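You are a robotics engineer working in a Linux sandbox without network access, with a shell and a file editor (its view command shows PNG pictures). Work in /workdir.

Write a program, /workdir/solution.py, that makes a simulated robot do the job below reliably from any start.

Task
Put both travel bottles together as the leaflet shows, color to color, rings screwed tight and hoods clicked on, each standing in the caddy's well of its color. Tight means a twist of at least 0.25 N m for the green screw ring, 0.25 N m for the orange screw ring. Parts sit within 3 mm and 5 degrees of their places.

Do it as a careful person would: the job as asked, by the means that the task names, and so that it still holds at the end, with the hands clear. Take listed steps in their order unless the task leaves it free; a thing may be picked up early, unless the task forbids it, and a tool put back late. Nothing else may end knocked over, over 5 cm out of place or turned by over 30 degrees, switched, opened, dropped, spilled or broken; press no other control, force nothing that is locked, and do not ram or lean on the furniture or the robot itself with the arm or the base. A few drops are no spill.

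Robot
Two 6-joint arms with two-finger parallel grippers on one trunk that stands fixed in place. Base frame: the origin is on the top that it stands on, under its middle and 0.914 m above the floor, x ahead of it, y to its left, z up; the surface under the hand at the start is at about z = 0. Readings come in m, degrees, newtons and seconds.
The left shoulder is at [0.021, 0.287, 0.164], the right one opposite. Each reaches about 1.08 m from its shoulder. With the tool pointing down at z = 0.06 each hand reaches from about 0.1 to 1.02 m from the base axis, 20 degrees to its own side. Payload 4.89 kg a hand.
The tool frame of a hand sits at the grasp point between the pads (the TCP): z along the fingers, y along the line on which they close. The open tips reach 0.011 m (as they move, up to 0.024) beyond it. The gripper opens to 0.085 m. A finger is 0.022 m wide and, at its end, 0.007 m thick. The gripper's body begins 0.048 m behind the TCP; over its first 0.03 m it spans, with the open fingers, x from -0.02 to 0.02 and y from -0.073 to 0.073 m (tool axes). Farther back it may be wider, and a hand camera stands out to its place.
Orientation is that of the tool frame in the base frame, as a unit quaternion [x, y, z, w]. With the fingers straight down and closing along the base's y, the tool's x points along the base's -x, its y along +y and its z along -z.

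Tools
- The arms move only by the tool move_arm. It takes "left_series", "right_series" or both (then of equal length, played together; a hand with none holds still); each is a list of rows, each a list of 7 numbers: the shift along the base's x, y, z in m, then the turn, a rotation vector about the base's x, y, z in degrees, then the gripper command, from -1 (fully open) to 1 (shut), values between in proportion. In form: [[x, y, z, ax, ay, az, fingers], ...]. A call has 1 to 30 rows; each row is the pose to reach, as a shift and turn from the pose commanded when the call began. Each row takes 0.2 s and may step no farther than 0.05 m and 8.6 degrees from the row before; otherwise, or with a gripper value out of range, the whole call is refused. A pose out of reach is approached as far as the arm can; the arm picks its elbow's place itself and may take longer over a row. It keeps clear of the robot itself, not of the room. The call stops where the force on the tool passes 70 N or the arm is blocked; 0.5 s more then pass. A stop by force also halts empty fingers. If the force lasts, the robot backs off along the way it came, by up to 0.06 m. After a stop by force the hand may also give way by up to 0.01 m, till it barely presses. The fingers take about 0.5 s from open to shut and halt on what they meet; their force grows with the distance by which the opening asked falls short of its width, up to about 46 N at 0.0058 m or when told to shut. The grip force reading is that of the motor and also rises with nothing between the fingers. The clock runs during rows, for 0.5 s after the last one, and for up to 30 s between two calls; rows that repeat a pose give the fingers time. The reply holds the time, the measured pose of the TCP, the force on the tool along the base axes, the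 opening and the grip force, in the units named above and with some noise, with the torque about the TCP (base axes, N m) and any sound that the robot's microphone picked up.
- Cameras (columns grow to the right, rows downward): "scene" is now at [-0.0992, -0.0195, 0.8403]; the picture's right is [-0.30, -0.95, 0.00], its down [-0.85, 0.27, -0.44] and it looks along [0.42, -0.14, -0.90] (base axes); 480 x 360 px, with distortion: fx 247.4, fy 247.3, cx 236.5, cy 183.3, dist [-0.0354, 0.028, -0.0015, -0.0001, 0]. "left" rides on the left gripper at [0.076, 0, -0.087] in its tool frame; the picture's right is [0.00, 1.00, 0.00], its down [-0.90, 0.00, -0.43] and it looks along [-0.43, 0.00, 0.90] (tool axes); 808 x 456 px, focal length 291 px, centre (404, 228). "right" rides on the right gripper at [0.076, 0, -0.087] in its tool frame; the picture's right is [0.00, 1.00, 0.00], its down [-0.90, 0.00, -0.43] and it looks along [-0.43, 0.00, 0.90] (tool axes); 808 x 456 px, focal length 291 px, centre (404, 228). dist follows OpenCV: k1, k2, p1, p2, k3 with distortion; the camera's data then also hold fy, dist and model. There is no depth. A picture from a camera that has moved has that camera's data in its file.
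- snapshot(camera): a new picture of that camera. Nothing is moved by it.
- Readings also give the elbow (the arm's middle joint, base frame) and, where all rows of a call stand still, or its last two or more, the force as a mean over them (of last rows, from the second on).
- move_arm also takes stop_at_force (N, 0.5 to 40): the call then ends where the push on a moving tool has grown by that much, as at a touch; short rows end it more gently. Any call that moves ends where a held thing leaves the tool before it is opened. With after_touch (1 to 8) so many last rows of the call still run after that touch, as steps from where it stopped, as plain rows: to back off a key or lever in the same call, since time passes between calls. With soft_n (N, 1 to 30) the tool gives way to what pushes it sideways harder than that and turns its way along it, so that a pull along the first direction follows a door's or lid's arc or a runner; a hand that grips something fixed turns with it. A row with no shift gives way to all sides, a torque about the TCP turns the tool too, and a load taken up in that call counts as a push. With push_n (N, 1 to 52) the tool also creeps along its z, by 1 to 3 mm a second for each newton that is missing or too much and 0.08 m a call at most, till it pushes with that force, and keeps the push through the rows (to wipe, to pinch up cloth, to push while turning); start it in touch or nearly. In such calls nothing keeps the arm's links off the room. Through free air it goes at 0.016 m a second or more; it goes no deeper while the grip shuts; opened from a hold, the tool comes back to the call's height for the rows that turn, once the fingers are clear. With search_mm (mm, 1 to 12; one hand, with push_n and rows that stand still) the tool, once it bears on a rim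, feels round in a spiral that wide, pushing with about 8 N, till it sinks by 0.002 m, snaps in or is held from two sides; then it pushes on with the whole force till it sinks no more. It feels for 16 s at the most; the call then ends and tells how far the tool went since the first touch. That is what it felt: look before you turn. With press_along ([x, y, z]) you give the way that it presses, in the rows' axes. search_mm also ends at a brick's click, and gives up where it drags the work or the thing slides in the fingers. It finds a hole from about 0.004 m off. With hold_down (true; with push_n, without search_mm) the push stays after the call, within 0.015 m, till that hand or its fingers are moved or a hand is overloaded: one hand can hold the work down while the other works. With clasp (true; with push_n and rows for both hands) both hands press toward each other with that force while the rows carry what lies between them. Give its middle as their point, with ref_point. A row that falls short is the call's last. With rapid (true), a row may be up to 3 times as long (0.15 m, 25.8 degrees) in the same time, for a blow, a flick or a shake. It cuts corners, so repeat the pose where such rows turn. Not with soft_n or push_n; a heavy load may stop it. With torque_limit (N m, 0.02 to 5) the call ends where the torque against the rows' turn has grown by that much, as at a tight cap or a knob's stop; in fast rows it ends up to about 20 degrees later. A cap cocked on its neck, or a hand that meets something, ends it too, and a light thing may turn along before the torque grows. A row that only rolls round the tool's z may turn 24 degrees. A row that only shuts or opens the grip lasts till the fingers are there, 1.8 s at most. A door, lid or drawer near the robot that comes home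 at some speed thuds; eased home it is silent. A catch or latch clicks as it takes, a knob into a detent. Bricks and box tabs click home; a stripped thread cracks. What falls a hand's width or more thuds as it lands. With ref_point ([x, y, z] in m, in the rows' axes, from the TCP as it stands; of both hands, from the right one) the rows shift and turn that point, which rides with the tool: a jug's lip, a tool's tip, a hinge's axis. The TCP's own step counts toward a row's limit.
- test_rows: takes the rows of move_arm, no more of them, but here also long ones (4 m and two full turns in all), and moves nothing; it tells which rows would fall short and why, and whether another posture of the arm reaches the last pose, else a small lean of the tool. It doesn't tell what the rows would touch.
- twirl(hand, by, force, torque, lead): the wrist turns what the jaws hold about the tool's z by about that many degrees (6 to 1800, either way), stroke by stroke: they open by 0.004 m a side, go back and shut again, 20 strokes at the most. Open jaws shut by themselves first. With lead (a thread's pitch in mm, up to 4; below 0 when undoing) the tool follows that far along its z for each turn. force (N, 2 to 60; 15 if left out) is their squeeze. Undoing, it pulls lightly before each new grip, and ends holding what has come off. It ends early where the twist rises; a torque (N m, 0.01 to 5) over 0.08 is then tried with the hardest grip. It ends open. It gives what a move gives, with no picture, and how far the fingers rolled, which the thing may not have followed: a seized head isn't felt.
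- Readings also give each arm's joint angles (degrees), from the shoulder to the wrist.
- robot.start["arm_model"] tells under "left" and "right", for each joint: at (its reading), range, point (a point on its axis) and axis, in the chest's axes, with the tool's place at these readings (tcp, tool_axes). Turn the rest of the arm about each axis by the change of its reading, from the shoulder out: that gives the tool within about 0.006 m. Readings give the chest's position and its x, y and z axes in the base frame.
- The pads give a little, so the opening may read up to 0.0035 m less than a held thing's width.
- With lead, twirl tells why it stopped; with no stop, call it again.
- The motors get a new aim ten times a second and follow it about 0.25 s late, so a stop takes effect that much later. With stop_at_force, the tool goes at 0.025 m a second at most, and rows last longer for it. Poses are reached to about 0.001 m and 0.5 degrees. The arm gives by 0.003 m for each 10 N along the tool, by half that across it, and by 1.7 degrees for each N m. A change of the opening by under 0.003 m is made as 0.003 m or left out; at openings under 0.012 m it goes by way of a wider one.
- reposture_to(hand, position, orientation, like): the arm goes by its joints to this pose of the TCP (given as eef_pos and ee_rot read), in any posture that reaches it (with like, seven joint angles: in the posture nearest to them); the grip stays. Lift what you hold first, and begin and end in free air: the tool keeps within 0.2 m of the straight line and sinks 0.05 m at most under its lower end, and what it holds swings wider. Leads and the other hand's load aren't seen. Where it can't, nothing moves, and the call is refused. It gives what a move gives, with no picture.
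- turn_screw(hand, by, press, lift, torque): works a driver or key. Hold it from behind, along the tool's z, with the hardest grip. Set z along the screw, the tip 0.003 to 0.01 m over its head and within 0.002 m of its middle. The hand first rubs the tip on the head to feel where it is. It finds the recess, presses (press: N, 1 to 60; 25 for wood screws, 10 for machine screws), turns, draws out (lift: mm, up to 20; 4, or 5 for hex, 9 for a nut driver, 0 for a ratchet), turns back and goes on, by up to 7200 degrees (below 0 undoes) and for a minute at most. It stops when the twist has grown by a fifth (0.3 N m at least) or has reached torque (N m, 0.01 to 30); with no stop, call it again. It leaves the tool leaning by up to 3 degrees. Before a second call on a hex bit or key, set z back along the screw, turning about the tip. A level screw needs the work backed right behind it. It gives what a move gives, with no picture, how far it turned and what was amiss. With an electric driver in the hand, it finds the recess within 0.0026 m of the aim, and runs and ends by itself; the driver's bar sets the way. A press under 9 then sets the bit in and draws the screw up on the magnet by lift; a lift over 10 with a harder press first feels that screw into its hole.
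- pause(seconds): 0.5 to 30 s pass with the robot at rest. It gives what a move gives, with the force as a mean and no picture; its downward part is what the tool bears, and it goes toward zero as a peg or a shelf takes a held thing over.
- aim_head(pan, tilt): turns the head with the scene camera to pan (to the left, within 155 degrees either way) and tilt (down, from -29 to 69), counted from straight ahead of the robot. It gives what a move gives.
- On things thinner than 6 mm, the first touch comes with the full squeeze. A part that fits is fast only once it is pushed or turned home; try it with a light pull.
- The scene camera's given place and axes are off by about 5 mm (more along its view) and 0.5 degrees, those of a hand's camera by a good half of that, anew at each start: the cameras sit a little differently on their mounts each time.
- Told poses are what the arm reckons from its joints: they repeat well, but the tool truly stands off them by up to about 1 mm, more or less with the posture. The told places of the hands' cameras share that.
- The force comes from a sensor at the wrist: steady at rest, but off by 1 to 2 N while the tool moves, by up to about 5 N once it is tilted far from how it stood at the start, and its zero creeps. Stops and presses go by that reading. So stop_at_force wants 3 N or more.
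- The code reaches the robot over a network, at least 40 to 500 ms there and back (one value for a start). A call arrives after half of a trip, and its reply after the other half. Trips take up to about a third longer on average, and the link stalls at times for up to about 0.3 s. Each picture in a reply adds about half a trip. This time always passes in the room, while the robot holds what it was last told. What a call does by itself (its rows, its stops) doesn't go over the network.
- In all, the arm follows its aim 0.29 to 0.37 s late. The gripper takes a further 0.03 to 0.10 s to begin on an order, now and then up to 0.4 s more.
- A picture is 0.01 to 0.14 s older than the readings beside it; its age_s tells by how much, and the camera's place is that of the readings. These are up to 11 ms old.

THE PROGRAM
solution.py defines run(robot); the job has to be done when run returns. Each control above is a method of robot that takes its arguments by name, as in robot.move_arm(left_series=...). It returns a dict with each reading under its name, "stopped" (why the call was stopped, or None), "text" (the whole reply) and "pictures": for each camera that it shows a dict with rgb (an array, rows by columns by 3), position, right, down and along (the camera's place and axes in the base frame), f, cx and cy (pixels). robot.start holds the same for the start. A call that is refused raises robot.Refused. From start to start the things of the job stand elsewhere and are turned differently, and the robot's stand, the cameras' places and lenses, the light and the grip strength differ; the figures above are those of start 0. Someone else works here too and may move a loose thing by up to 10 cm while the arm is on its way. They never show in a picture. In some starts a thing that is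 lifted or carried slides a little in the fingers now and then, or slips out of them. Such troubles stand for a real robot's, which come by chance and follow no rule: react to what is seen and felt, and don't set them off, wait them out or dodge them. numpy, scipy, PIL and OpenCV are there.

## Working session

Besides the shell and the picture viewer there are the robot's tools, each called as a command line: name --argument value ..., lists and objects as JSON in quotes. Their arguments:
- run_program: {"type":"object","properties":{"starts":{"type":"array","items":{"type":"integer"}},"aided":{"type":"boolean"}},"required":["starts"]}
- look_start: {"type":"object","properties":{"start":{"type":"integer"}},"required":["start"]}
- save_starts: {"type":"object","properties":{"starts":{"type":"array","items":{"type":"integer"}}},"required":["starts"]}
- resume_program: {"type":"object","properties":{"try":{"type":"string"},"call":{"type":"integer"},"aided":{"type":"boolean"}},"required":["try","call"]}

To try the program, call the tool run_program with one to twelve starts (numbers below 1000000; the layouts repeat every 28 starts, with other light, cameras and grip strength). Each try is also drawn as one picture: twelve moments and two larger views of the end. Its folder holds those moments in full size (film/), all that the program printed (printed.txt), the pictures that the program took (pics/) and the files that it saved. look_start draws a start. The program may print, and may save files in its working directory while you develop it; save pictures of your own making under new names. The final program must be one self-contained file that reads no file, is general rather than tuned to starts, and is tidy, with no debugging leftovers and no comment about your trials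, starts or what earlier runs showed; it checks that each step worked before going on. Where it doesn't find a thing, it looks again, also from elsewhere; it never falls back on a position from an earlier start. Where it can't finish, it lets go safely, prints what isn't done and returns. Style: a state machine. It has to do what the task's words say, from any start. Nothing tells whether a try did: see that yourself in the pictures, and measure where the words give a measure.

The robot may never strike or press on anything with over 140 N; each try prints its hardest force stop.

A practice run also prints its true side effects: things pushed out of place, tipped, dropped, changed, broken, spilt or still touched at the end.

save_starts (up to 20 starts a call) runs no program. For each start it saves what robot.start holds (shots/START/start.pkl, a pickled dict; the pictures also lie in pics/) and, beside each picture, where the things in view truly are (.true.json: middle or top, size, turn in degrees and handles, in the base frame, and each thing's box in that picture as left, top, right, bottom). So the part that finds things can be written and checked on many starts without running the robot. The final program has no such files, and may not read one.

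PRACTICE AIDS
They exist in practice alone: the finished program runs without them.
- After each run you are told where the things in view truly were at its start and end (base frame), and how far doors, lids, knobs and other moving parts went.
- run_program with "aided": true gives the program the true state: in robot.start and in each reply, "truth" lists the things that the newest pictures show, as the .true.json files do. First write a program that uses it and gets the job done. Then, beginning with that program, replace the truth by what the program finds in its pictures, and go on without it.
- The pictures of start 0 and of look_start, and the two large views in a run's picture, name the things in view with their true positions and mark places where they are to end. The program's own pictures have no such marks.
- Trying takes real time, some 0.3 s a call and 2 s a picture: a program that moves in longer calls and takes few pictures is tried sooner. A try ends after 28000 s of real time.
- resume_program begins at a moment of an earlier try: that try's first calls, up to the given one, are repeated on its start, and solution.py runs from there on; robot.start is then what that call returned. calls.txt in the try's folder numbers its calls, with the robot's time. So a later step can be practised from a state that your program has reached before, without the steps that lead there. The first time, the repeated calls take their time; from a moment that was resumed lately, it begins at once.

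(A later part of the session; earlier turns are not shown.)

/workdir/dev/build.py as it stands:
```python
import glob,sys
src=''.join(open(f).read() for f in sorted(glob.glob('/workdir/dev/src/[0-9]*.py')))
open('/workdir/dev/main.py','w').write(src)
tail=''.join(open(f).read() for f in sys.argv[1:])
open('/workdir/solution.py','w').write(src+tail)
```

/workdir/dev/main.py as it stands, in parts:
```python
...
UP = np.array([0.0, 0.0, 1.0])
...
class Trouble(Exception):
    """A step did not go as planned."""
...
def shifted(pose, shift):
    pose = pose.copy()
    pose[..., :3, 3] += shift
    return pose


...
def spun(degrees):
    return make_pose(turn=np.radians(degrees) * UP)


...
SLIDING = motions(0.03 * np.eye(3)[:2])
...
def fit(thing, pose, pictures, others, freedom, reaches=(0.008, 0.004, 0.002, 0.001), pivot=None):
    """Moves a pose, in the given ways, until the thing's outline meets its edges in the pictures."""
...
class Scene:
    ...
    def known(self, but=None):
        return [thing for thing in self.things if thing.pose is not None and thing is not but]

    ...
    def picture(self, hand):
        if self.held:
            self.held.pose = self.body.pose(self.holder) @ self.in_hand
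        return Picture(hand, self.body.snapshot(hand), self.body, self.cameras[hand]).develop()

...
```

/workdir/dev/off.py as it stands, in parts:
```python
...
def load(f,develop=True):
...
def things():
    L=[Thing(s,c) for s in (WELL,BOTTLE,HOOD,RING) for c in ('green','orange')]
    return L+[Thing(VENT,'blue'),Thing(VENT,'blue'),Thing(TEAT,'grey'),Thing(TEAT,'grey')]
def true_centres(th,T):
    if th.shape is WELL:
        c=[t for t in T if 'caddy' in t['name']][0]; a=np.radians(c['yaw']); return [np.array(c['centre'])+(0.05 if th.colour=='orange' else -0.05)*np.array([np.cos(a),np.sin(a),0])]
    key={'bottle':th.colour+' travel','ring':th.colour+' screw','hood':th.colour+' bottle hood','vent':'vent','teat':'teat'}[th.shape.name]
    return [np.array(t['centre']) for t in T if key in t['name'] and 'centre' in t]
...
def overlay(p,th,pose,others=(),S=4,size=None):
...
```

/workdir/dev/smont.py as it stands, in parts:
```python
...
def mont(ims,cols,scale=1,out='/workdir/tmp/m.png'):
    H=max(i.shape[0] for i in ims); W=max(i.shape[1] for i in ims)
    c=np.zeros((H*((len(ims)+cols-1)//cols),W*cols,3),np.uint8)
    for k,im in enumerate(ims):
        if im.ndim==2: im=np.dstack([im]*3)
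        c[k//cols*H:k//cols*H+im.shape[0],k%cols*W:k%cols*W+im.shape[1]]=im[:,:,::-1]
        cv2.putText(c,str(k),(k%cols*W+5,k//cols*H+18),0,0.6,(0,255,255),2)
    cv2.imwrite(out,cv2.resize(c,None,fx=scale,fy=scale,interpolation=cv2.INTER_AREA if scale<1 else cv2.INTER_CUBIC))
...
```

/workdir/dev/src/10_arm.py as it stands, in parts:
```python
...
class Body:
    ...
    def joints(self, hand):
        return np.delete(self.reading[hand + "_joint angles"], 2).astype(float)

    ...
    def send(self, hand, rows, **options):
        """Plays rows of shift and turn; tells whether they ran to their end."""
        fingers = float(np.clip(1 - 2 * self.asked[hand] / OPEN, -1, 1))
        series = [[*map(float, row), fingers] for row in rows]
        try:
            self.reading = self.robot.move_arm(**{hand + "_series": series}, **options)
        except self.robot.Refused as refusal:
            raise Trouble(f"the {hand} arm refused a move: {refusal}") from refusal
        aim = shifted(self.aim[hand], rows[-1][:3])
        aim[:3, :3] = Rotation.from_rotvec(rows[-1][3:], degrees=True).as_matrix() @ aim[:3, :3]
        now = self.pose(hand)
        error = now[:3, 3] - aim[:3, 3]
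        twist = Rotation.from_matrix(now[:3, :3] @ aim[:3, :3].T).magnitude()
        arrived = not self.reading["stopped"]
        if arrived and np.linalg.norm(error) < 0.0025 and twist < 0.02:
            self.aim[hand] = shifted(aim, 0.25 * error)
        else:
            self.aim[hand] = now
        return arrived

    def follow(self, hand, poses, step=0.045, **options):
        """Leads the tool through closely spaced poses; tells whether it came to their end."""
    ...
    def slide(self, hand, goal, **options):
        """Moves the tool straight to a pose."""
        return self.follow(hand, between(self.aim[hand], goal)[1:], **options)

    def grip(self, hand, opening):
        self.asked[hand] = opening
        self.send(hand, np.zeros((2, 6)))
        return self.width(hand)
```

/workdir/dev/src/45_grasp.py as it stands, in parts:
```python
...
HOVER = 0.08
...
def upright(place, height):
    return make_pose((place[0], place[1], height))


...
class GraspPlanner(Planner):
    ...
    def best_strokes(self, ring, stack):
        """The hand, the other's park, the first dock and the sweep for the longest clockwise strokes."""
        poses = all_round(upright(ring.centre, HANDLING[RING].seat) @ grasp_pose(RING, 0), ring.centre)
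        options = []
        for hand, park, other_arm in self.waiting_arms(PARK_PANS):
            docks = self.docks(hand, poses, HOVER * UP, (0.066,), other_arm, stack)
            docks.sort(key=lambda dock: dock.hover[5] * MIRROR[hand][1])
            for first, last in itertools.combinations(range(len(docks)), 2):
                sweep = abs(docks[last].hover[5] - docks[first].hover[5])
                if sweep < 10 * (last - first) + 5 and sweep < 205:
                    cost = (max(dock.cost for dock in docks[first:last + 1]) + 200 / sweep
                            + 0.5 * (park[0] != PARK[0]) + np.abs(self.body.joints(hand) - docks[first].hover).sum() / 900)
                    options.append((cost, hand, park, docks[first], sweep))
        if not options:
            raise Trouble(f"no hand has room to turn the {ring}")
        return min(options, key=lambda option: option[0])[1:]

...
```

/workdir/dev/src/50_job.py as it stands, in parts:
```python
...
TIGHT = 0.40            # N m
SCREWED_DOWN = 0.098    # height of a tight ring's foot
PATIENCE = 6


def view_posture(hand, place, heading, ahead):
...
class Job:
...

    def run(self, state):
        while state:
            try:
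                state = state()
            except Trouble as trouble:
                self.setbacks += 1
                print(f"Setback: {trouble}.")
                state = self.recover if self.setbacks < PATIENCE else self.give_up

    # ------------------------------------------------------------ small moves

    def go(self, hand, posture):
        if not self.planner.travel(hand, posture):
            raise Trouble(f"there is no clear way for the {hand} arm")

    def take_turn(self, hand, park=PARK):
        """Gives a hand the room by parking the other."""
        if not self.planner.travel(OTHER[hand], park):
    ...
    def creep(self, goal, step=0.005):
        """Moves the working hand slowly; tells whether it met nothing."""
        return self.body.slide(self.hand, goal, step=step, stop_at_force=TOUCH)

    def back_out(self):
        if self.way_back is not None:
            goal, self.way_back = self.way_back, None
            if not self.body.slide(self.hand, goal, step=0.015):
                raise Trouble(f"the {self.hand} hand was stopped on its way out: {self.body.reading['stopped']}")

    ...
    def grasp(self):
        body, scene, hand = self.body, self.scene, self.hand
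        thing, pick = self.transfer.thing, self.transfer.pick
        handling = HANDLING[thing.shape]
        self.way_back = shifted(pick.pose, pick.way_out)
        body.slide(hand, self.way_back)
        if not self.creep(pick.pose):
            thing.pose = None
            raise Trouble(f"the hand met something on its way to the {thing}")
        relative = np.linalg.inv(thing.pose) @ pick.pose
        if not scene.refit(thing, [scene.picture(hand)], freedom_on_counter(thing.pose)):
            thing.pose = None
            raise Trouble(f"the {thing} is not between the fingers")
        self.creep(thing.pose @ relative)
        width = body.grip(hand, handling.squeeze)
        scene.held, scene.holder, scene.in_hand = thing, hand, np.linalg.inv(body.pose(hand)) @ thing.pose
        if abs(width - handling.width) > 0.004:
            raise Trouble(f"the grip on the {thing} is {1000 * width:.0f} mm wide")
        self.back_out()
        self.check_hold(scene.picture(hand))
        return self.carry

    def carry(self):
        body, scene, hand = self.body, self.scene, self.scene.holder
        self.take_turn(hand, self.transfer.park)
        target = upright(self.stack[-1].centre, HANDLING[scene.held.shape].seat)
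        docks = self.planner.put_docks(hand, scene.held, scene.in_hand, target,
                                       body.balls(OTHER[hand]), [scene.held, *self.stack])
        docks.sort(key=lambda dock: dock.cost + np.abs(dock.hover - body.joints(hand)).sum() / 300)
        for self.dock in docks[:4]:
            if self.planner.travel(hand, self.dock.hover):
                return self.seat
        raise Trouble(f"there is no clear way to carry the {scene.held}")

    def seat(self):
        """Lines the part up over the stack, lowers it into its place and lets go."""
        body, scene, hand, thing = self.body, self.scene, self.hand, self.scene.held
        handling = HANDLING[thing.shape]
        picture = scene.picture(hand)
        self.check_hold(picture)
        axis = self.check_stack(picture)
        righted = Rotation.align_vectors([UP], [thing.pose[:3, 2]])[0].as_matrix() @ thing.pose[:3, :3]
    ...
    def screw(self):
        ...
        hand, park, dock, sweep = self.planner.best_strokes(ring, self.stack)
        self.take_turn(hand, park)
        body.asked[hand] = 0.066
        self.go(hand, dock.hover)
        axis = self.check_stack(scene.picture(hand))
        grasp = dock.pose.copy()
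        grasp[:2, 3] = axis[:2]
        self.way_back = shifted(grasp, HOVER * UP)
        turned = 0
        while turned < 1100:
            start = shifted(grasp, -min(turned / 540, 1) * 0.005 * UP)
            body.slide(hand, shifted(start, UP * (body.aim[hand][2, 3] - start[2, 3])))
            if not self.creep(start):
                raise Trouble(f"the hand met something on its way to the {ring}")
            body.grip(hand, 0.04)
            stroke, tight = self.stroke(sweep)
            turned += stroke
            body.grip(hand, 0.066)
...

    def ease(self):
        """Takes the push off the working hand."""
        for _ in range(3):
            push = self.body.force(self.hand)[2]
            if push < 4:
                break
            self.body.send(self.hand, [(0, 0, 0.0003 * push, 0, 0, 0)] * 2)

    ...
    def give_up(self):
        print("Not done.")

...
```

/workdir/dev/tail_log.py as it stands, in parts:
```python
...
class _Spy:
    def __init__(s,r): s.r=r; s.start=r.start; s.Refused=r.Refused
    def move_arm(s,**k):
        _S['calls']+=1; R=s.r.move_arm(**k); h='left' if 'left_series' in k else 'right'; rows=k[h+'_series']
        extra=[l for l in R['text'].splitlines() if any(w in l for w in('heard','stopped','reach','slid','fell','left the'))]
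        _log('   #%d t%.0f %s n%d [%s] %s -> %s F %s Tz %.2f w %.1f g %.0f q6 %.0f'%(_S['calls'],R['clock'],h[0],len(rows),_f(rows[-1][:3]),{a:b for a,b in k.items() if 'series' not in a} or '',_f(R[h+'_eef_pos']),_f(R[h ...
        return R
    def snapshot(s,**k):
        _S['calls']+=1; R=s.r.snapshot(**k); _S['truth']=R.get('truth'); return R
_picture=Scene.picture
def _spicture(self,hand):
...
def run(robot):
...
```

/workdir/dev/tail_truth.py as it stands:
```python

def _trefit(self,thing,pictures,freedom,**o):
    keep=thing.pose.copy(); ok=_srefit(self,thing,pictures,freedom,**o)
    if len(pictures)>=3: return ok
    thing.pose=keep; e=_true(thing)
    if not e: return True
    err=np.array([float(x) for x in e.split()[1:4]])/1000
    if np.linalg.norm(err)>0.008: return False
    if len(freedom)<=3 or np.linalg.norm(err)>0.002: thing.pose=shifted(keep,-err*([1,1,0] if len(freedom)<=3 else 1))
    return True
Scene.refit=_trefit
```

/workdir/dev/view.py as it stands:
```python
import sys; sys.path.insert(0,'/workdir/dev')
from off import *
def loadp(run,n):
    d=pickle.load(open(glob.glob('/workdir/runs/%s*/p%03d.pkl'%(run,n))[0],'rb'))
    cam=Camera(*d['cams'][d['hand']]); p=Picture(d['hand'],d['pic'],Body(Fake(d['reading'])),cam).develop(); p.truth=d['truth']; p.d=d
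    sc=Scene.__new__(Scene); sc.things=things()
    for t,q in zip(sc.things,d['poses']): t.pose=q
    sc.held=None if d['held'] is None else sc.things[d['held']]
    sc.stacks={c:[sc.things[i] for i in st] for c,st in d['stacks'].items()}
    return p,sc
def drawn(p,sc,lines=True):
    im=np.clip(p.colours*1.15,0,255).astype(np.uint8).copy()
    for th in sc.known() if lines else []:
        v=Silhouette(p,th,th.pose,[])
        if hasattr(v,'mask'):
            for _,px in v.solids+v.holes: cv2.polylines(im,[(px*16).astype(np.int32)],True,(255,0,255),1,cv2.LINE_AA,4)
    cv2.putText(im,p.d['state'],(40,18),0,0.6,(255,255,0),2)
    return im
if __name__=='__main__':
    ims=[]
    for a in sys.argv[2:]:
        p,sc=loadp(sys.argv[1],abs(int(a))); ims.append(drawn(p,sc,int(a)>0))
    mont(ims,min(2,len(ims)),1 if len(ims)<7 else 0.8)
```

run_program --starts '[24]' --aided true

```text
start 24: the program did not end by itself; ended at 9714 s after 7337 calls; force stops 0; side effects: travel ring green is still touched; picture: runs/020_start24/film.png
truly, at the start (base frame, m): bottle caddy middle [0.405, 0.003, 0.019], turned 178.0 degrees; green travel bottle middle [0.541, -0.152, 0.053], turned -78.0 degrees; bottle vent middle [0.243, -0.075, 0.036], turned 159.0 degrees; bottle teat middle [0.449, -0.098, 0.02], turned 114.0 degrees; orange travel bottle middle [0.272, 0.101, 0.053], turned -177.0 degrees; bottle vent middle [0.349, -0.15, 0.036], turned 146.0 degrees; bottle teat middle [0.165, 0.208, 0.02], turned 60.0 degrees; green screw ring middle [0.445, -0.373, 0.01], turned -68.0 degrees; green bottle hood middle [0.253, -0.259, 0.028], turned 173.0 degrees; orange screw ring middle [0.136, 0.121, 0.01], turned 41.0 degrees; orange bottle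 hood middle [0.344, -0.272, 0.028], turned 80.0 degrees; stretch wrap roll middle [0.75, -0.3, 0.075], turned 90.0 degrees; packing tape roll middle [0.78, -0.42, 0.024], turned 90.0 degrees; scanner cradle cord middle [0.738, 0.123, 0.011]; label printer plug middle [0.68, -0.11, 0.068], turned 90.0 degrees; bottle leaflet middle [0.461, 0.363, 0.133], turned -80.0 degrees
truly, at the end (base frame, m): bottle caddy middle [0.117, -0.617, 0.019], turned -9.0 degrees; green travel bottle middle [0.068, -0.608, 0.059], turned 180.0 degrees; bottle vent middle [0.168, -0.626, 0.089], turned -5.0 degrees; bottle teat middle [0.067, -0.608, 0.133], turned 2.0 degrees; orange travel bottle middle [0.167, -0.626, 0.059], turned -22.0 degrees; bottle vent middle [0.067, -0.608, 0.089], turned 45.0 degrees; bottle teat middle [0.168, -0.626, 0.133], turned -138.0 degrees; green screw ring middle [0.068, -0.608, 0.111], turned -24.0 degrees; green bottle hood middle [0.253, -0.259, 0.028], turned 173.0 degrees; orange screw ring middle [0.136, 0.121, 0.01], turned 41.0 degrees; orange bottle hood middle [0.344, -0.272, 0.028], turned 80.0 degrees; paper plate middle [0.31, -0.779, 0.01], turned 92.0 degrees; bottle leaflet middle [0.461, 0.363, 0.133], turned -80.0 degrees; chocolate cookie middle [0.318, -0.786, 0.011], turned 92.0 degrees; wrap top drawer middle [0.159, -0.39, -0.144], slid to 0.0 (shut 0.0, open 0.43); sealed water bottle middle [0.65, 0.59, 0.101], turned 90.0 degrees
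truly, parts that move: scan button slides from 0 (shut) to 2 (open) mm: -0 at the start, -0 to -0 on the way, -0 at the end; label roll cover turns from 0 (shut) to 100 (open) degrees: -0 at the start, -0 to -0 on the way, -0 at the end; wrap top drawer slides from 0 (shut) to 430 (open) mm: 0 at the start, 0 to 0 on the way, 0 at the end
```

```bash
cd /workdir; L=runs/020_start24/log.txt; n=$(grep -n "^SCREW" $L | head -1 | cut -d: -f1); sed -n "$n,$((n+22))p" $L | cut -c1-230; echo; head -n $n $L | grep -v "#[0-9]* t" | grep -v "pic" | cut -c1-130 | head -n 100
```

```text
SCREW #174 real 464
   #175 t354 r n4 [0.3 0.1 -0.2]  -> 454.7 0.6 210.8 F -0.1 -0.3 -0.4 Tz -0.01 w 65.7 g 0 q6 -37
   pic 54 #176
   fit green bottle dof 2 FAILED score 0.13 -> 0.13 moved 0.0 0.0 0.0 tilt 0.0 ERR 0.0 0.0 -0.5 tilt 0 yaw -58.0
   #177 t355 r n1 [0.1 0.1 0.0]  -> 454.7 0.6 210.8 F 0.1 -0.4 -0.6 Tz -0.02 w 65.7 g 0 q6 -37
   #178 t360 r n16 [0.1 0.1 -79.9] {'stop_at_force': 6.0} -> 455.2 1.9 131.2 F -0.1 0.3 -0.1 Tz 0.01 w 65.7 g 0 q6 -37
   #179 t361 r n2 [0.0 0.0 0.0]  -> 455.1 1.8 131.6 F 0.0 0.3 1.1 Tz 0.01 w 50.4 g 44 q6 -37
   #180 t368 r n30 [0.0 0.0 0.0] {'push_n': 32, 'torque_limit': 0.4} -> 456.3 1.7 128.1 F -2.4 -2.9 31.6 Tz 0.03 w 50.4 g 44 q6 98
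   #181 t370 r n2 [0.0 0.0 9.5]  -> 456.2 1.6 128.3 F -0.4 -1.0 11.7 Tz -0.01 w 50.4 g 44 q6 98
   #182 t371 r n2 [0.0 0.0 3.5]  -> 455.9 1.3 128.4 F 1.6 0.2 2.7 Tz -0.01 w 50.4 g 45 q6 98
   #183 t375 r n16 [0.0 0.0 0.0] {'push_n': 32, 'torque_limit': 0.4} -> 455.6 1.8 127.2 F -4.0 -2.2 32.2 Tz 0.04 w 50.4 g 44 q6 163
   #184 t377 r n2 [0.0 0.0 9.7]  -> 455.3 1.9 127.4 F -0.1 -0.6 9.6 Tz -0.01 w 50.4 g 44 q6 164
   #185 t378 r n2 [0.0 0.0 2.9]  -> 455.4 1.9 127.5 F -0.6 -0.4 4.7 Tz -0.01 w 50.4 g 45 q6 164
   #186 t379 r n2 [0.0 0.0 1.4]  -> 455.5 1.9 127.7 F 0.2 0.3 0.4 Tz -0.01 w 50.4 g 44 q6 164
   #187 t381 r n2 [0.0 0.0 0.0]  -> 454.7 1.7 127.7 F 0.0 0.2 -0.5 Tz 0.00 w 66.3 g 0 q6 164
   #188 t382 r n20 [-0.2 -0.8 0.0]  -> 455.8 0.5 127.5 F -0.4 0.1 -0.4 Tz -0.01 w 66.3 g 0 q6 175 right hand out of reach, approached as far as the arm can: row 2 (row 2: joint 6 at its end (1 is at the shoulder); short by 0.001 m
   #189 t383 r n19 [-0.8 0.5 1.7] {'stop_at_force': 6.0} -> 456.1 -0.4 127.6 F -0.2 0.1 -0.2 Tz -0.02 w 66.3 g 0 q6 175 right hand out of reach, approached as far as the arm can: row 1 (row 1: joint 6 at its end (1 is at the shoul
   #190 t386 r n2 [0.0 0.0 0.0]  -> 455.9 -0.3 128.2 F -0.3 0.2 2.4 Tz -0.02 w 48.9 g 50 q6 175
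   #191 t387 r n30 [0.0 0.0 0.0] {'push_n': 32, 'torque_limit': 0.4} -> 456.7 0.2 127.8 F -6.8 1.1 29.6 Tz 0.01 w 48.9 g 51 q6 175 right hand out of reach, approached as far as the arm can: row 4 (row 4: joint 6 at its end (1 is a
   #192 t389 r n2 [0.0 0.0 8.9]  -> 457.0 -0.2 128.3 F -2.1 3.3 9.9 Tz 0.05 w 48.9 g 50 q6 175
   #193 t390 r n2 [0.0 0.0 3.0]  -> 457.3 -0.2 128.4 F -1.3 2.3 4.8 Tz 0.04 w 48.9 g 49 q6 175
   #194 t391 r n2 [0.0 0.0 1.4]  -> 457.1 -0.8 128.4 F -0.4 2.3 0.3 Tz 0.02 w 48.9 g 50 q6 175
   #195 t393 r n30 [0.0 0.0 0.0] {'push_n': 32, 'torque_limit': 0.4} -> 457.3 -0.7 127.9 F -7.2 2.3 29.8 Tz -0.04 w 48.9 g 50 q6 175 right hand out of reach, approached as far as the arm can: row 4 (row 4: joint 6 at its end (1 is

SURVEY #0 real 0
CHOOSE #40 real 113
APPROACH #40 real 115
   green bottle 539.8 -152.0 52.5 tilt 0 right lean 0 park -18.0 cost 0.5
   fit green bottle dof 2 FAILED score 0.50 -> 0.50 moved 0.0 0.0 0.0 tilt 0.0 ERR -1.2 -0.0 -0.5 tilt 0 yaw -78.0
GRASP #43 real 129
   fit green bottle dof 2 ok score 0.66 -> 0.77 moved -2.6 -0.4 0.0 tilt 0.0 ERR -2.7 -0.5 -0.5 tilt 0 yaw -78.0
   fit green bottle dof 5 ok score 0.70 -> 0.84 moved -0.7 -0.5 -3.1 tilt 1.1 ERR -0.1 0.3 -2.6 tilt 0 yaw -78.0
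CARRY #50 real 144
SEAT #51 real 148
   fit green bottle dof 5 FAILED score 0.45 -> 0.45 moved 0.0 0.0 0.0 tilt 0.2 ERR 0.1 0.8 0.3 tilt 0 yaw -58.0
   fit green well dof 2 ok score 0.86 -> 0.85 moved -0.1 -0.9 0.0 tilt 0.0 ERR -0.5 0.1 0.0 tilt 0 yaw 178.0
VERIFY #57 real 163
   fit green bottle dof 2 FAILED score 0.22 -> 0.22 moved 0.0 0.0 0.0 tilt 0.0 ERR -0.1 0.2 -0.5 tilt 0 yaw -58.0
CHOOSE #58 real 164
APPROACH #58 real 166
   orange bottle 272.4 101.7 52.5 tilt 0 right lean 0 park -18.0 cost 0.4
   fit orange bottle dof 2 ok score 0.60 -> 0.71 moved -1.3 -1.7 0.0 tilt 0.0 ERR -0.9 -1.1 -0.5 tilt 0 yaw -177.0
GRASP #60 real 171
   fit orange bottle dof 2 ok score 0.72 -> 0.80 moved -1.3 -1.7 0.0 tilt 0.0 ERR -1.4 -1.7 -0.5 tilt 0 yaw -177.0
   fit orange bottle dof 5 ok score 0.76 -> 0.87 moved -1.2 -0.4 -1.4 tilt 1.5 ERR -1.6 -1.0 -1.4 tilt 0 yaw -177.0
CARRY #67 real 186
SEAT #68 real 189
   fit orange bottle dof 5 ok score 0.63 -> 0.71 moved -1.4 0.0 -2.0 tilt 1.5 ERR -1.5 -0.6 -1.9 tilt 1 yaw 163.0
   fit orange well dof 2 ok score 0.89 -> 0.87 moved -0.6 -1.2 0.0 tilt 0.0 ERR -0.7 -1.1 0.0 tilt 0 yaw 178.0
VERIFY #74 real 204
   fit orange bottle dof 2 FAILED score 0.25 -> 0.25 moved 0.0 0.0 0.0 tilt 0.0 ERR -0.9 -0.3 -0.5 tilt 0 yaw 163.0
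CHOOSE #75 real 205
APPROACH #75 real 210
   blue vent 349.0 -150.0 36.5 tilt 0 left lean 0 park -18.0 cost 0.4
   fit blue vent dof 2 ok score 0.94 -> 0.97 moved -0.7 1.3 0.0 tilt 0.0 ERR -0.7 1.2 0.5 tilt 0 yaw 146.0
GRASP #79 real 222
   fit blue vent dof 2 ok score 0.85 -> 0.85 moved -1.3 1.4 0.0 tilt 0.0 ERR -1.4 1.4 0.5 tilt 0 yaw 146.0
   fit blue vent dof 5 ok score 0.74 -> 0.77 moved -0.4 -0.5 -3.1 tilt 0.2 ERR -0.7 -0.5 -2.9 tilt 1 yaw 146.0
CARRY #86 real 237
SEAT #89 real 245
   fit blue vent dof 5 ok score 0.82 -> 0.84 moved 0.3 -0.5 -3.2 tilt 0.8 ERR -0.6 -0.6 -3.3 tilt 1 yaw 166.0
   fit green bottle dof 2 FAILED score 0.15 -> 0.15 moved 0.0 0.0 0.0 tilt 0.0 ERR 0.0 0.0 -0.5 tilt 0 yaw -58.0
VERIFY #95 real 262
   fit blue vent dof 2 ok score 0.95 -> 0.98 moved -1.0 0.7 0.0 tilt 0.0 ERR -1.0 0.7 0.5 tilt 0 yaw 166.0
CHOOSE #96 real 263
APPROACH #96 real 265
   blue vent 242.4 -74.0 36.5 tilt 0 left lean 0 park -18.0 cost 0.4
   fit blue vent dof 2 ok score 0.95 -> 0.96 moved -0.7 0.9 0.0 tilt 0.0 ERR -1.3 2.0 0.5 tilt 0 yaw 159.0
GRASP #98 real 270
   fit blue vent dof 2 ok score 0.79 -> 0.82 moved -1.6 2.0 0.0 tilt 0.0 ERR -1.6 2.0 0.5 tilt 0 yaw 159.0
   fit blue vent dof 5 ok score 0.73 -> 0.79 moved -0.8 -0.6 -4.0 tilt 0.5 ERR -1.1 -1.2 -3.4 tilt 0 yaw 159.0
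CARRY #105 real 287
SEAT #108 real 295
   fit blue vent dof 5 ok score 0.78 -> 0.80 moved -0.9 0.7 -2.9 tilt 0.9 ERR -1.0 0.2 -2.6 tilt 0 yaw 179.0
   fit orange bottle dof 2 FAILED score 0.19 -> 0.19 moved 0.0 0.0 0.0 tilt 0.0 ERR -0.0 0.0 -0.5 tilt 0 yaw 163.0
VERIFY #114 real 312
   fit blue vent dof 2 ok score 0.95 -> 0.98 moved -1.2 0.9 0.0 tilt 0.0 ERR -1.2 0.9 0.5 tilt 0 yaw 179.0
CHOOSE #115 real 314
APPROACH #115 real 316
   grey teat 448.5 -97.2 20.0 tilt 0 right lean 0 park -18.0 cost 0.5
   fit grey teat dof 2 ok score 0.95 -> 0.98 moved -0.8 -0.4 0.0 tilt 0.0 ERR -1.3 0.4 0.0 tilt 0 yaw 114.0
GRASP #119 real 329
   fit grey teat dof 2 ok score 0.90 -> 0.94 moved -1.1 0.1 0.0 tilt 0.0 ERR -1.1 0.2 0.0 tilt 0 yaw 114.0
   fit grey teat dof 5 ok score 0.91 -> 0.92 moved 0.9 1.1 -3.3 tilt 5.2 ERR -0.1 1.1 -2.7 tilt 0 yaw 114.0
CARRY #126 real 343
SEAT #128 real 349
   fit grey teat dof 5 ok score 0.75 -> 0.74 moved 1.8 2.4 -5.0 tilt 6.7 ERR 2.0 2.7 -5.3 tilt 0 yaw 124.0
   fit green bottle dof 2 FAILED score 0.13 -> 0.13 moved 0.0 0.0 0.0 tilt 0.0 ERR 0.0 0.0 -0.5 tilt 0 yaw -58.0
VERIFY #134 real 366
   fit grey teat dof 2 ok score 0.70 -> 0.70 moved -0.4 -0.1 0.0 tilt 0.0 ERR -1.4 -0.1 0.0 tilt 0 yaw 124.0
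CHOOSE #135 real 367
APPROACH #135 real 368
   grey teat 164.4 209.3 20.0 tilt 0 left lean -15 park -18.0 cost 1.1
   fit grey teat dof 2 ok score 0.99 -> 0.99 moved -0.3 -0.2 0.0 tilt 0.0 ERR -0.8 1.1 0.0 tilt 0 yaw 60.0
GRASP #138 real 376
   fit grey teat dof 2 ok score 0.81 -> 0.83 moved -0.4 0.8 0.0 tilt 0.0 ERR -0.4 0.8 0.0 tilt 0 yaw 60.0
   fit grey teat dof 5 ok score 0.78 -> 0.79 moved 0.1 -1.3 -3.0 tilt 3.2 ERR 0.1 -1.3 -2.6 tilt 0 yaw 59.0
CARRY #145 real 390
SEAT #146 real 397
   fit grey teat dof 5 ok score 0.78 -> 0.78 moved -0.2 -0.9 -2.3 tilt 3.4 ERR 0.4 -0.6 -2.4 tilt 0 yaw 50.0
   fit orange bottle dof 2 FAILED score 0.03 -> 0.03 moved 0.0 0.0 0.0 tilt 0.0 ERR -0.0 0.0 -0.5 tilt 0 yaw 163.0
VERIFY #152 real 413
   fit grey teat dof 2 ok score 0.62 -> 0.78 moved -6.4 9.4 0.0 tilt 0.0 ERR -6.4 9.4 0.0 tilt 0 yaw 46.0
CHOOSE #153 real 414
APPROACH #153 real 416
   green ring 444.1 -372.5 9.5 tilt 0 right lean 0 park -18.0 cost 0.6
   fit green ring dof 2 ok score 0.87 -> 0.86 moved -0.4 0.2 0.0 tilt 0.0 ERR -1.3 0.7 -0.5 tilt 0 yaw -68.0
GRASP #157 real 426
   fit green ring dof 2 ok score 0.84 -> 0.81 moved -1.4 0.5 0.0 tilt 0.0 ERR -1.4 0.4 -0.5 tilt 0 yaw -68.0
   fit green ring dof 5 ok score 0.82 -> 0.84 moved -1.2 0.5 -1.5 tilt 2.0 ERR -0.4 -0.1 -1.9 tilt 0 yaw -68.0
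CARRY #164 real 439
SEAT #167 real 447
   fit green ring dof 5 ok score 0.82 -> 0.86 moved -1.2 0.0 -1.8 tilt 1.0 ERR -0.8 0.7 -2.2 tilt 0 yaw -18.0
   fit green bottle dof 2 FAILED score 0.13 -> 0.13 moved 0.0 0.0 0.0 tilt 0.0 ERR 0.0 0.0 -0.5 tilt 0 yaw -58.0
VERIFY #173 real 463
   fit green ring dof 2 ok score 0.64 -> 0.64 moved -1.9 -0.6 0.0 tilt 0.0 ERR -1.9 -0.6 -0.5 tilt 0 yaw -18.0
CHOOSE #174 real 464
SCREW #174 real 464
```

```bash
cd /workdir; python3 - <<'E'
p='dev/tail_log.py'; s=open(p).read()
s=s.replace("""    def move_arm(s,**k):
        _S['calls']+=1;""","""    def move_arm(s,**k):
        if time.time()-_S['t0']>2000 or _S['calls']>800: raise RuntimeError('dev budget')
        _S['calls']+=1;""")
s=s.replace("""    def snapshot(s,**k):
""","""    def snapshot(s,**k):
        if time.time()-_S['t0']>2000 or _S['calls']>800: raise RuntimeError('dev budget')
""")
open(p,'w').write(s)
E
head -n 400 runs/020_start24/log.txt > tmp/l.txt; mv tmp/l.txt runs/020_start24/log.txt
cat > dev/crop.py <<'E'
import sys; sys.path.insert(0,'/workdir/dev')
from view import *
ims=[]
for a in sys.argv[2:]:
    p,sc=loadp(sys.argv[1],abs(int(a))); im=np.clip(p.colours*1.15,0,255).astype(np.uint8)[130:450,264:544]
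    im=cv2.resize(im,None,fx=1.7,fy=1.7,interpolation=cv2.INTER_CUBIC); cv2.putText(im,a+' '+p.d['state'],(40,18),0,0.6,(255,255,0),2); ims.append(im)
mont(ims,4,1)
E
python3 dev/crop.py 020 19 20 21 22 23 25 27 28 32 33 42 43
```

```text
(no output)
```

View /workdir/tmp/m.png

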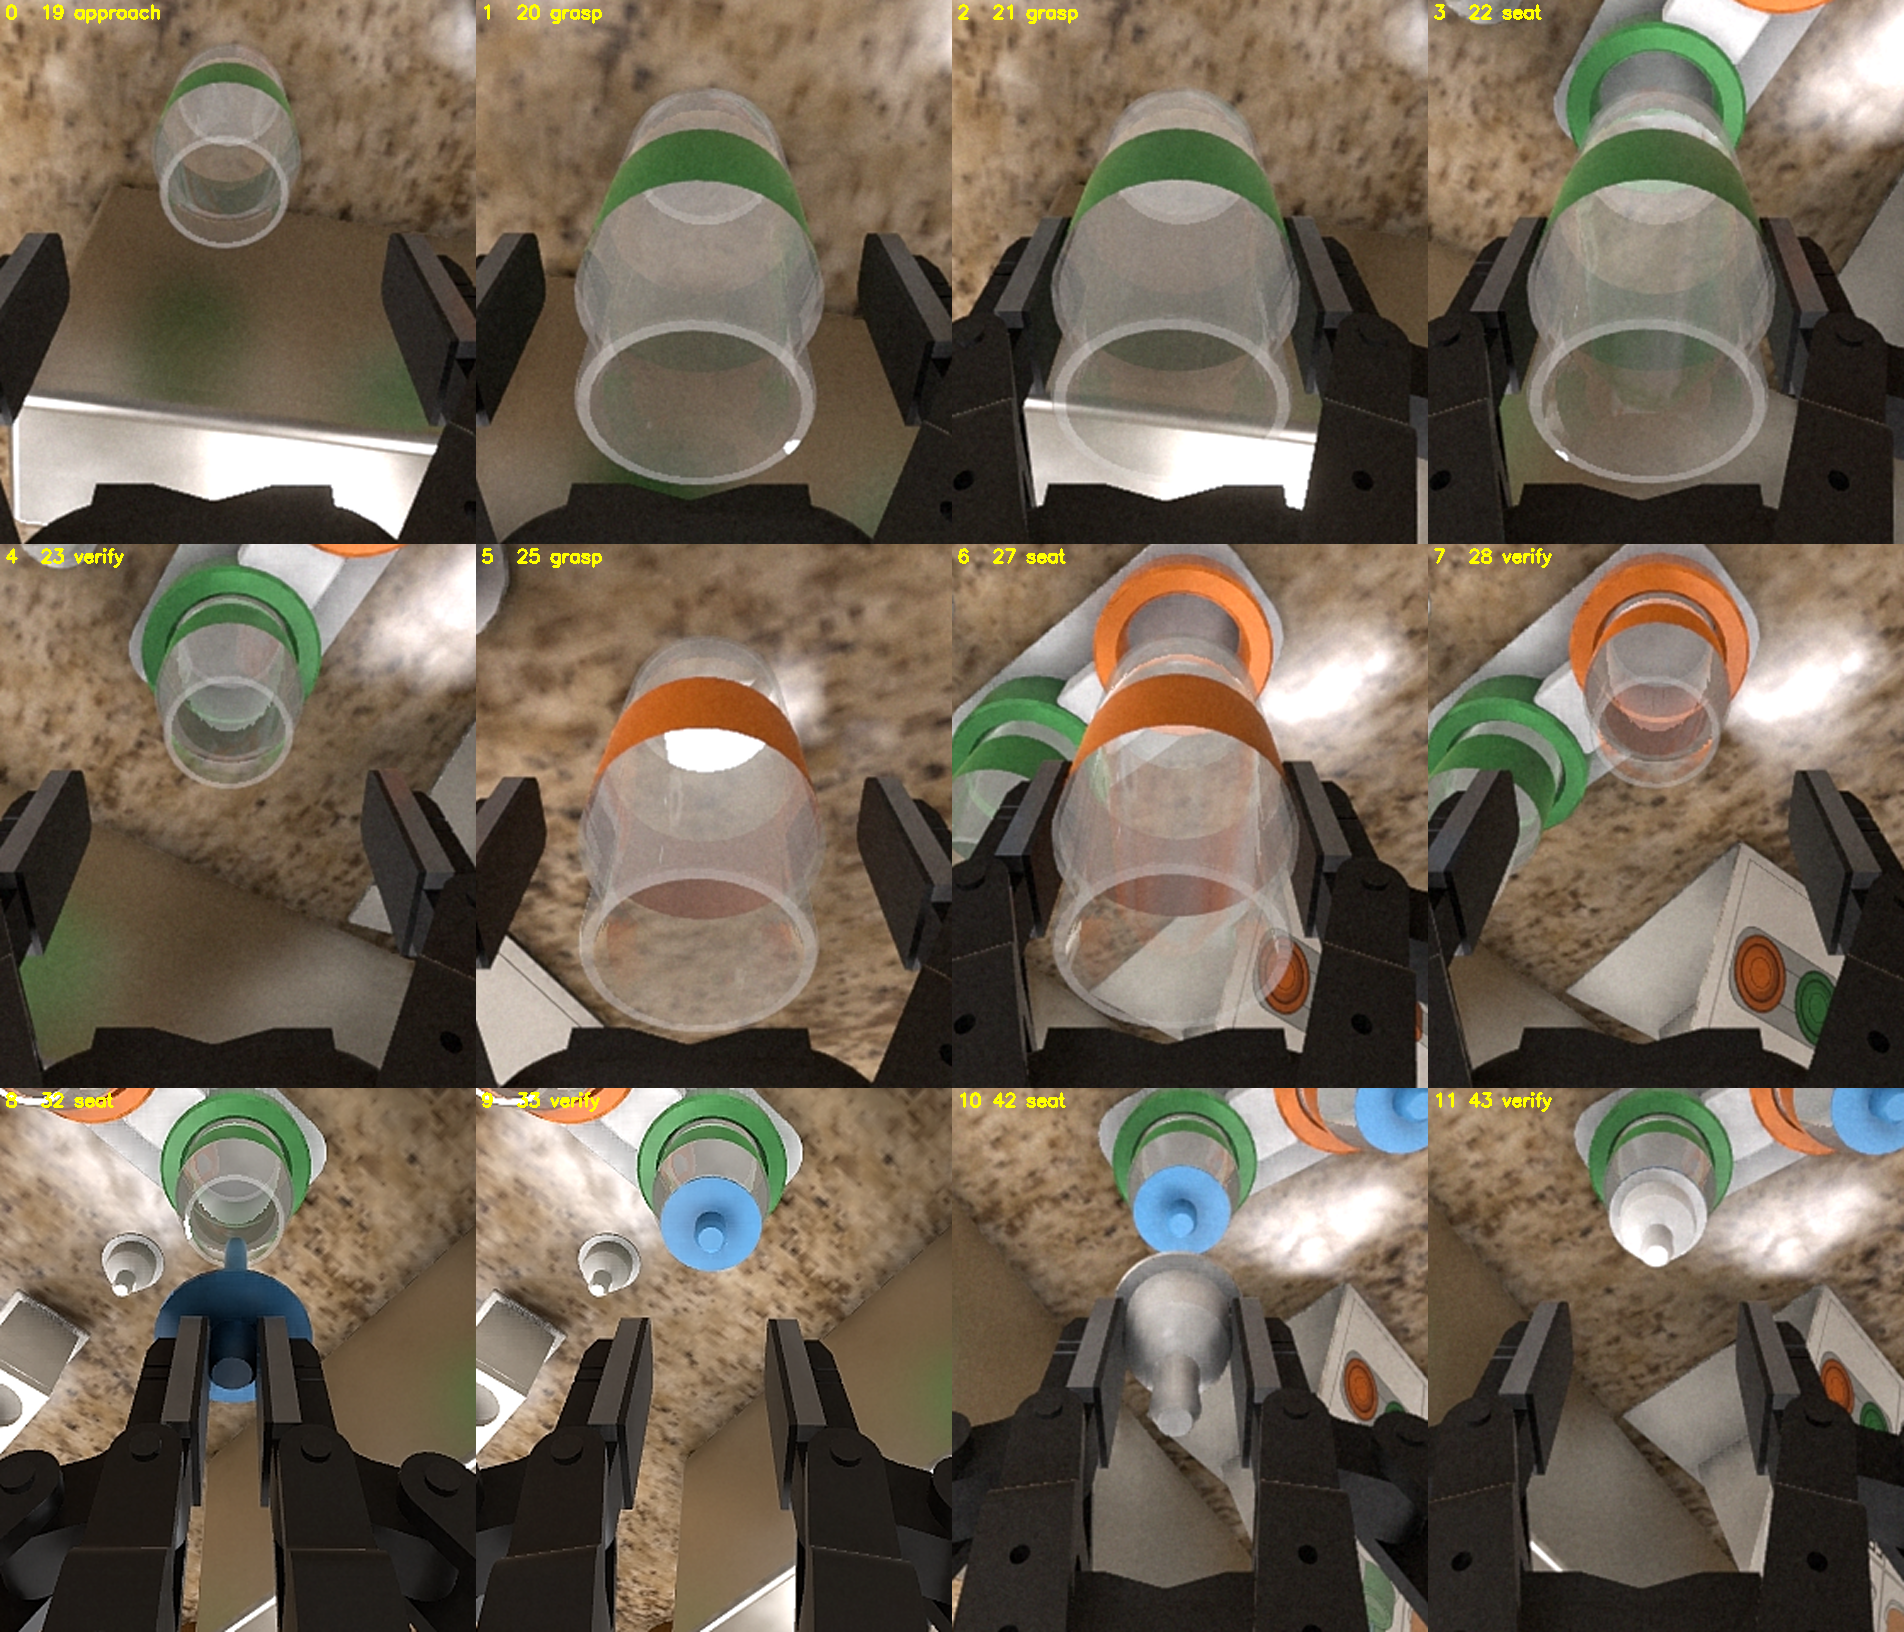

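```bash
cd /workdir; cat > dev/ov.py <<'E'
import sys; sys.path.insert(0,'/workdir/dev')
from view import *
def true_pose(p,th):
    c=true_centres(th,[t for t in p.truth if 'centre' in t]); c=min(c,key=lambda c:np.linalg.norm(c-th.centre))
    return shifted(th.pose,(c-th.centre)*[1,1,0])
if __name__=='__main__':
  ims=[]
  for a in sys.argv[1:]:
    r,n,k=a.split(':'); p,sc=loadp(r,int(n)); th=sc.things[int(k)]; oth=sc.known(but=th)
    pose=fit(th,th.pose,[p],oth,SLIDING)
    im=overlay(p,th,pose,oth,S=5); cv2.putText(im,a,(90,18),0,0.55,(255,255,255),2); ims.append(im)
  mont(ims,4,1)
E
python3 - <<'E'
import pickle,glob
for f in sorted(glob.glob('/workdir/runs/020*/p*.pkl'))[18:]:
    d=pickle.load(open(f,'rb')); print(f[-7:-4],d['state'],d['held'],end=' | ')
E
python3 dev/ov.py 020:20:2 020:19:2 020:32:2 020:32:0 020:30:9 020:32:9 020:33:9 020:40:10 020:42:10 020:50:6 020:52:6 020:53:6
```

```text
019 approach None | 020 grasp None | 021 grasp 2 | 022 seat 2 | 023 verify None | 024 approach None | 025 grasp None | 026 grasp 3 | 027 seat 3 | 028 verify None | 029 approach None | 030 grasp None | 031 grasp 8 | 032 seat 8 | 033 verify None | 034 approach None | 035 grasp None | 036 grasp 9 | 037 seat 9 | 038 verify None | 039 approach None | 040 grasp None | 041 grasp 11 | 042 seat 11 | 043 verify None | 044 approach None | 045 grasp None | 046 grasp 10 | 047 seat 10 | 048 verify None | 049 approach None | 050 grasp None | 051 grasp 6 | 052 seat 6 | 053 verify None | 054 screw None | 
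```

View /workdir/tmp/m.png

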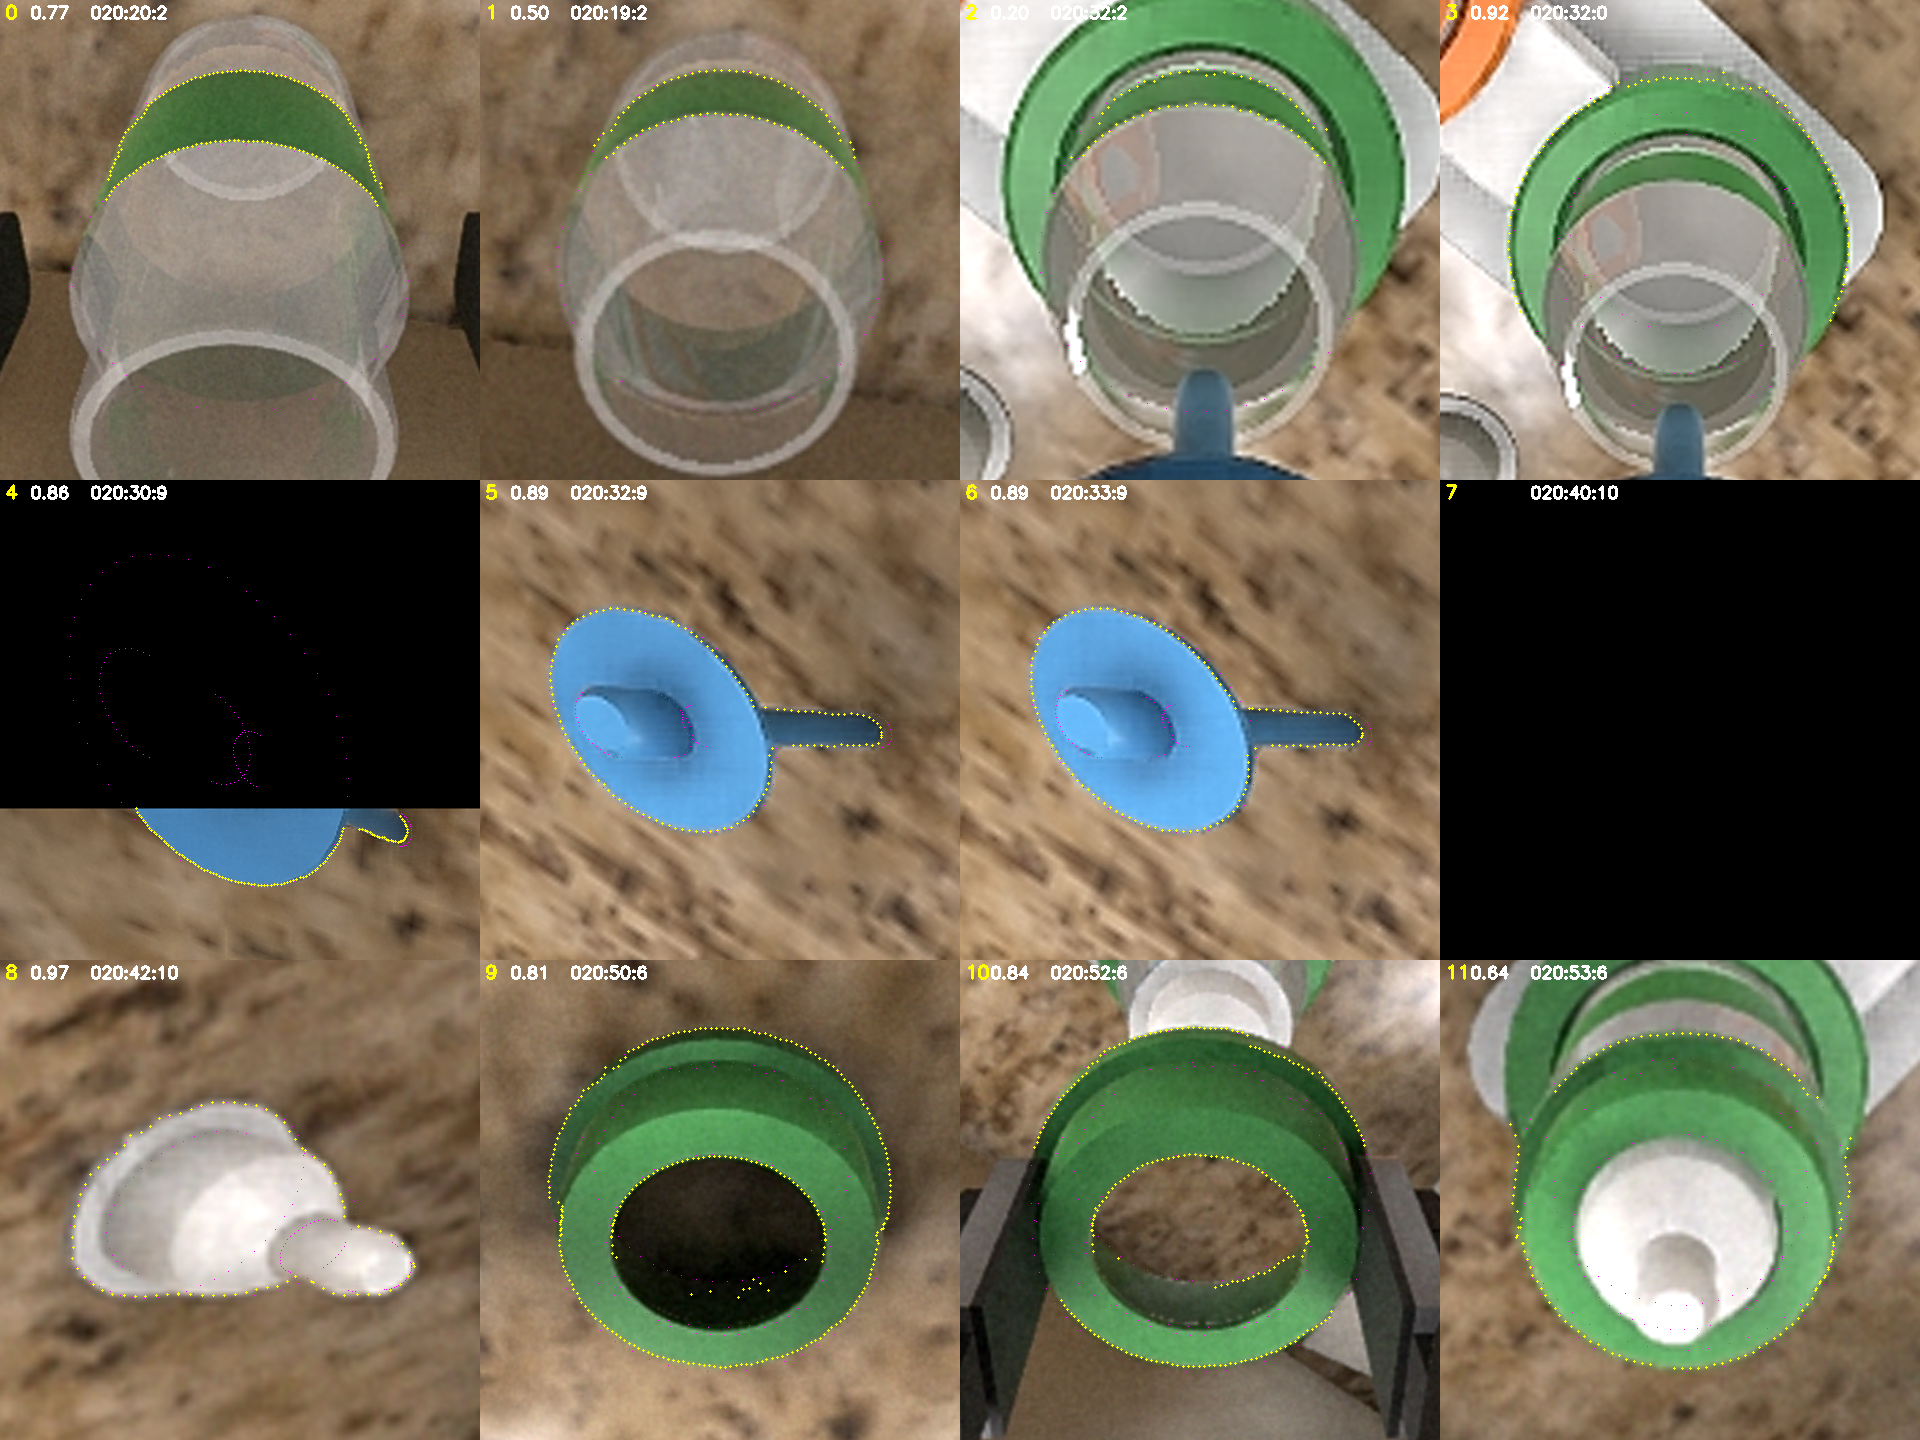

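```bash
cd /workdir; python3 - <<'E'
p='/workdir/dev/src/10_arm.py'; s=open(p).read()
s=s.replace('''        arrived = not self.reading["stopped"]
''','''        if "out of reach" in self.reading["text"]:
            self.aim[hand] = now
            raise Trouble(f"the {hand} arm fell short of a pose")
        arrived = not self.reading["stopped"]
''')
open(p,'w').write(s)
p='/workdir/dev/src/50_job.py'; s=open(p).read()
old=s[s.index("    def run(self, state):"):s.index("    # ------------------------------------------------------------ small moves")]
new='''    def run(self, state):
        for _ in range(MOST_STATES):
            try:
                state = state()
            except Trouble as trouble:
                self.setbacks += 1
                print(f"Setback: {trouble}.")
                state = self.recover
            if state is None:
                return
            if self.setbacks > PATIENCE:
                break
        self.give_up()

'''
s=s.replace(old,new).replace("PATIENCE = 6\n","PATIENCE = 6\nMOST_STATES = 300\n")
old=s[s.index("        turned = 0\n        while turned < 1100"):s.index("    def ease(self):")]
new='''        body.slide(hand, self.way_back)
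        turned = 0
        for _ in range(int(1000 / sweep)):
            start = shifted(grasp, -min(turned / 540, 1) * 0.005 * UP)
            if not self.creep(start):
                raise Trouble(f"the hand met something on its way to the {ring}")
            body.grip(hand, 0.04)
            stroke, tight = self.stroke(sweep)
            turned += stroke
            body.grip(hand, 0.066)
            if tight:
                break
            level = shifted(start, UP * (body.aim[hand][2, 3] - start[2, 3]))
            body.follow(hand, [level @ spun(angle) for angle in np.linspace(stroke, 0, 40)])
        else:
            raise Trouble(f"the {ring} does not tighten")
        self.way_back = shifted(body.pose(hand), HOVER * UP)
        self.back_out()
        ring.pose = upright(axis, SCREWED_DOWN)
        scene.picture(hand)
        self.fastened.add(ring)
        return self.choose

    def stroke(self, sweep):
        """One clockwise turn of the wrist: how far it went, and whether the ring came tight."""
        body, hand = self.body, self.hand
        first = body.joints(hand)[5]
        angles = np.r_[0, 0, np.linspace(0, sweep, int(sweep / 6.7) + 2)]
        tight = not body.send(hand, [(0, 0, 0, 0, 0, -angle) for angle in angles], push_n=32, torque_limit=TIGHT)
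        reason = body.reading["stopped"]
        self.ease()
        if tight and "torque" not in reason:
            raise Trouble(f"the turn was stopped: {reason}")
        return abs(body.joints(hand)[5] - first), tight

'''
s=s.replace(old,new).replace("0.0003 * push","0.00042 * push")
open(p,'w').write(s)
p='/workdir/dev/src/45_grasp.py'; s=open(p).read()
s=s.replace("sweep < 205","sweep < 176")
open(p,'w').write(s)
E
python3 dev/build.py dev/tail_log.py dev/tail_truth.py; ls runs/020_start24/s*.pkl; echo /workdir/runs/020_start24/s174.pkl > tmp/resume.txt; sed -n 172,177p runs/020_start24/calls.txt
```

```text
runs/020_start24/s040.pkl
runs/020_start24/s058.pkl
runs/020_start24/s075.pkl
runs/020_start24/s096.pkl
runs/020_start24/s115.pkl
runs/020_start24/s135.pkl
runs/020_start24/s153.pkl
runs/020_start24/s174.pkl
172 348.9 s move_arm
173 351.1 s move_arm
174 351.5 s snapshot
175 353.6 s move_arm
176 354.1 s snapshot
177 355.4 s move_arm
```

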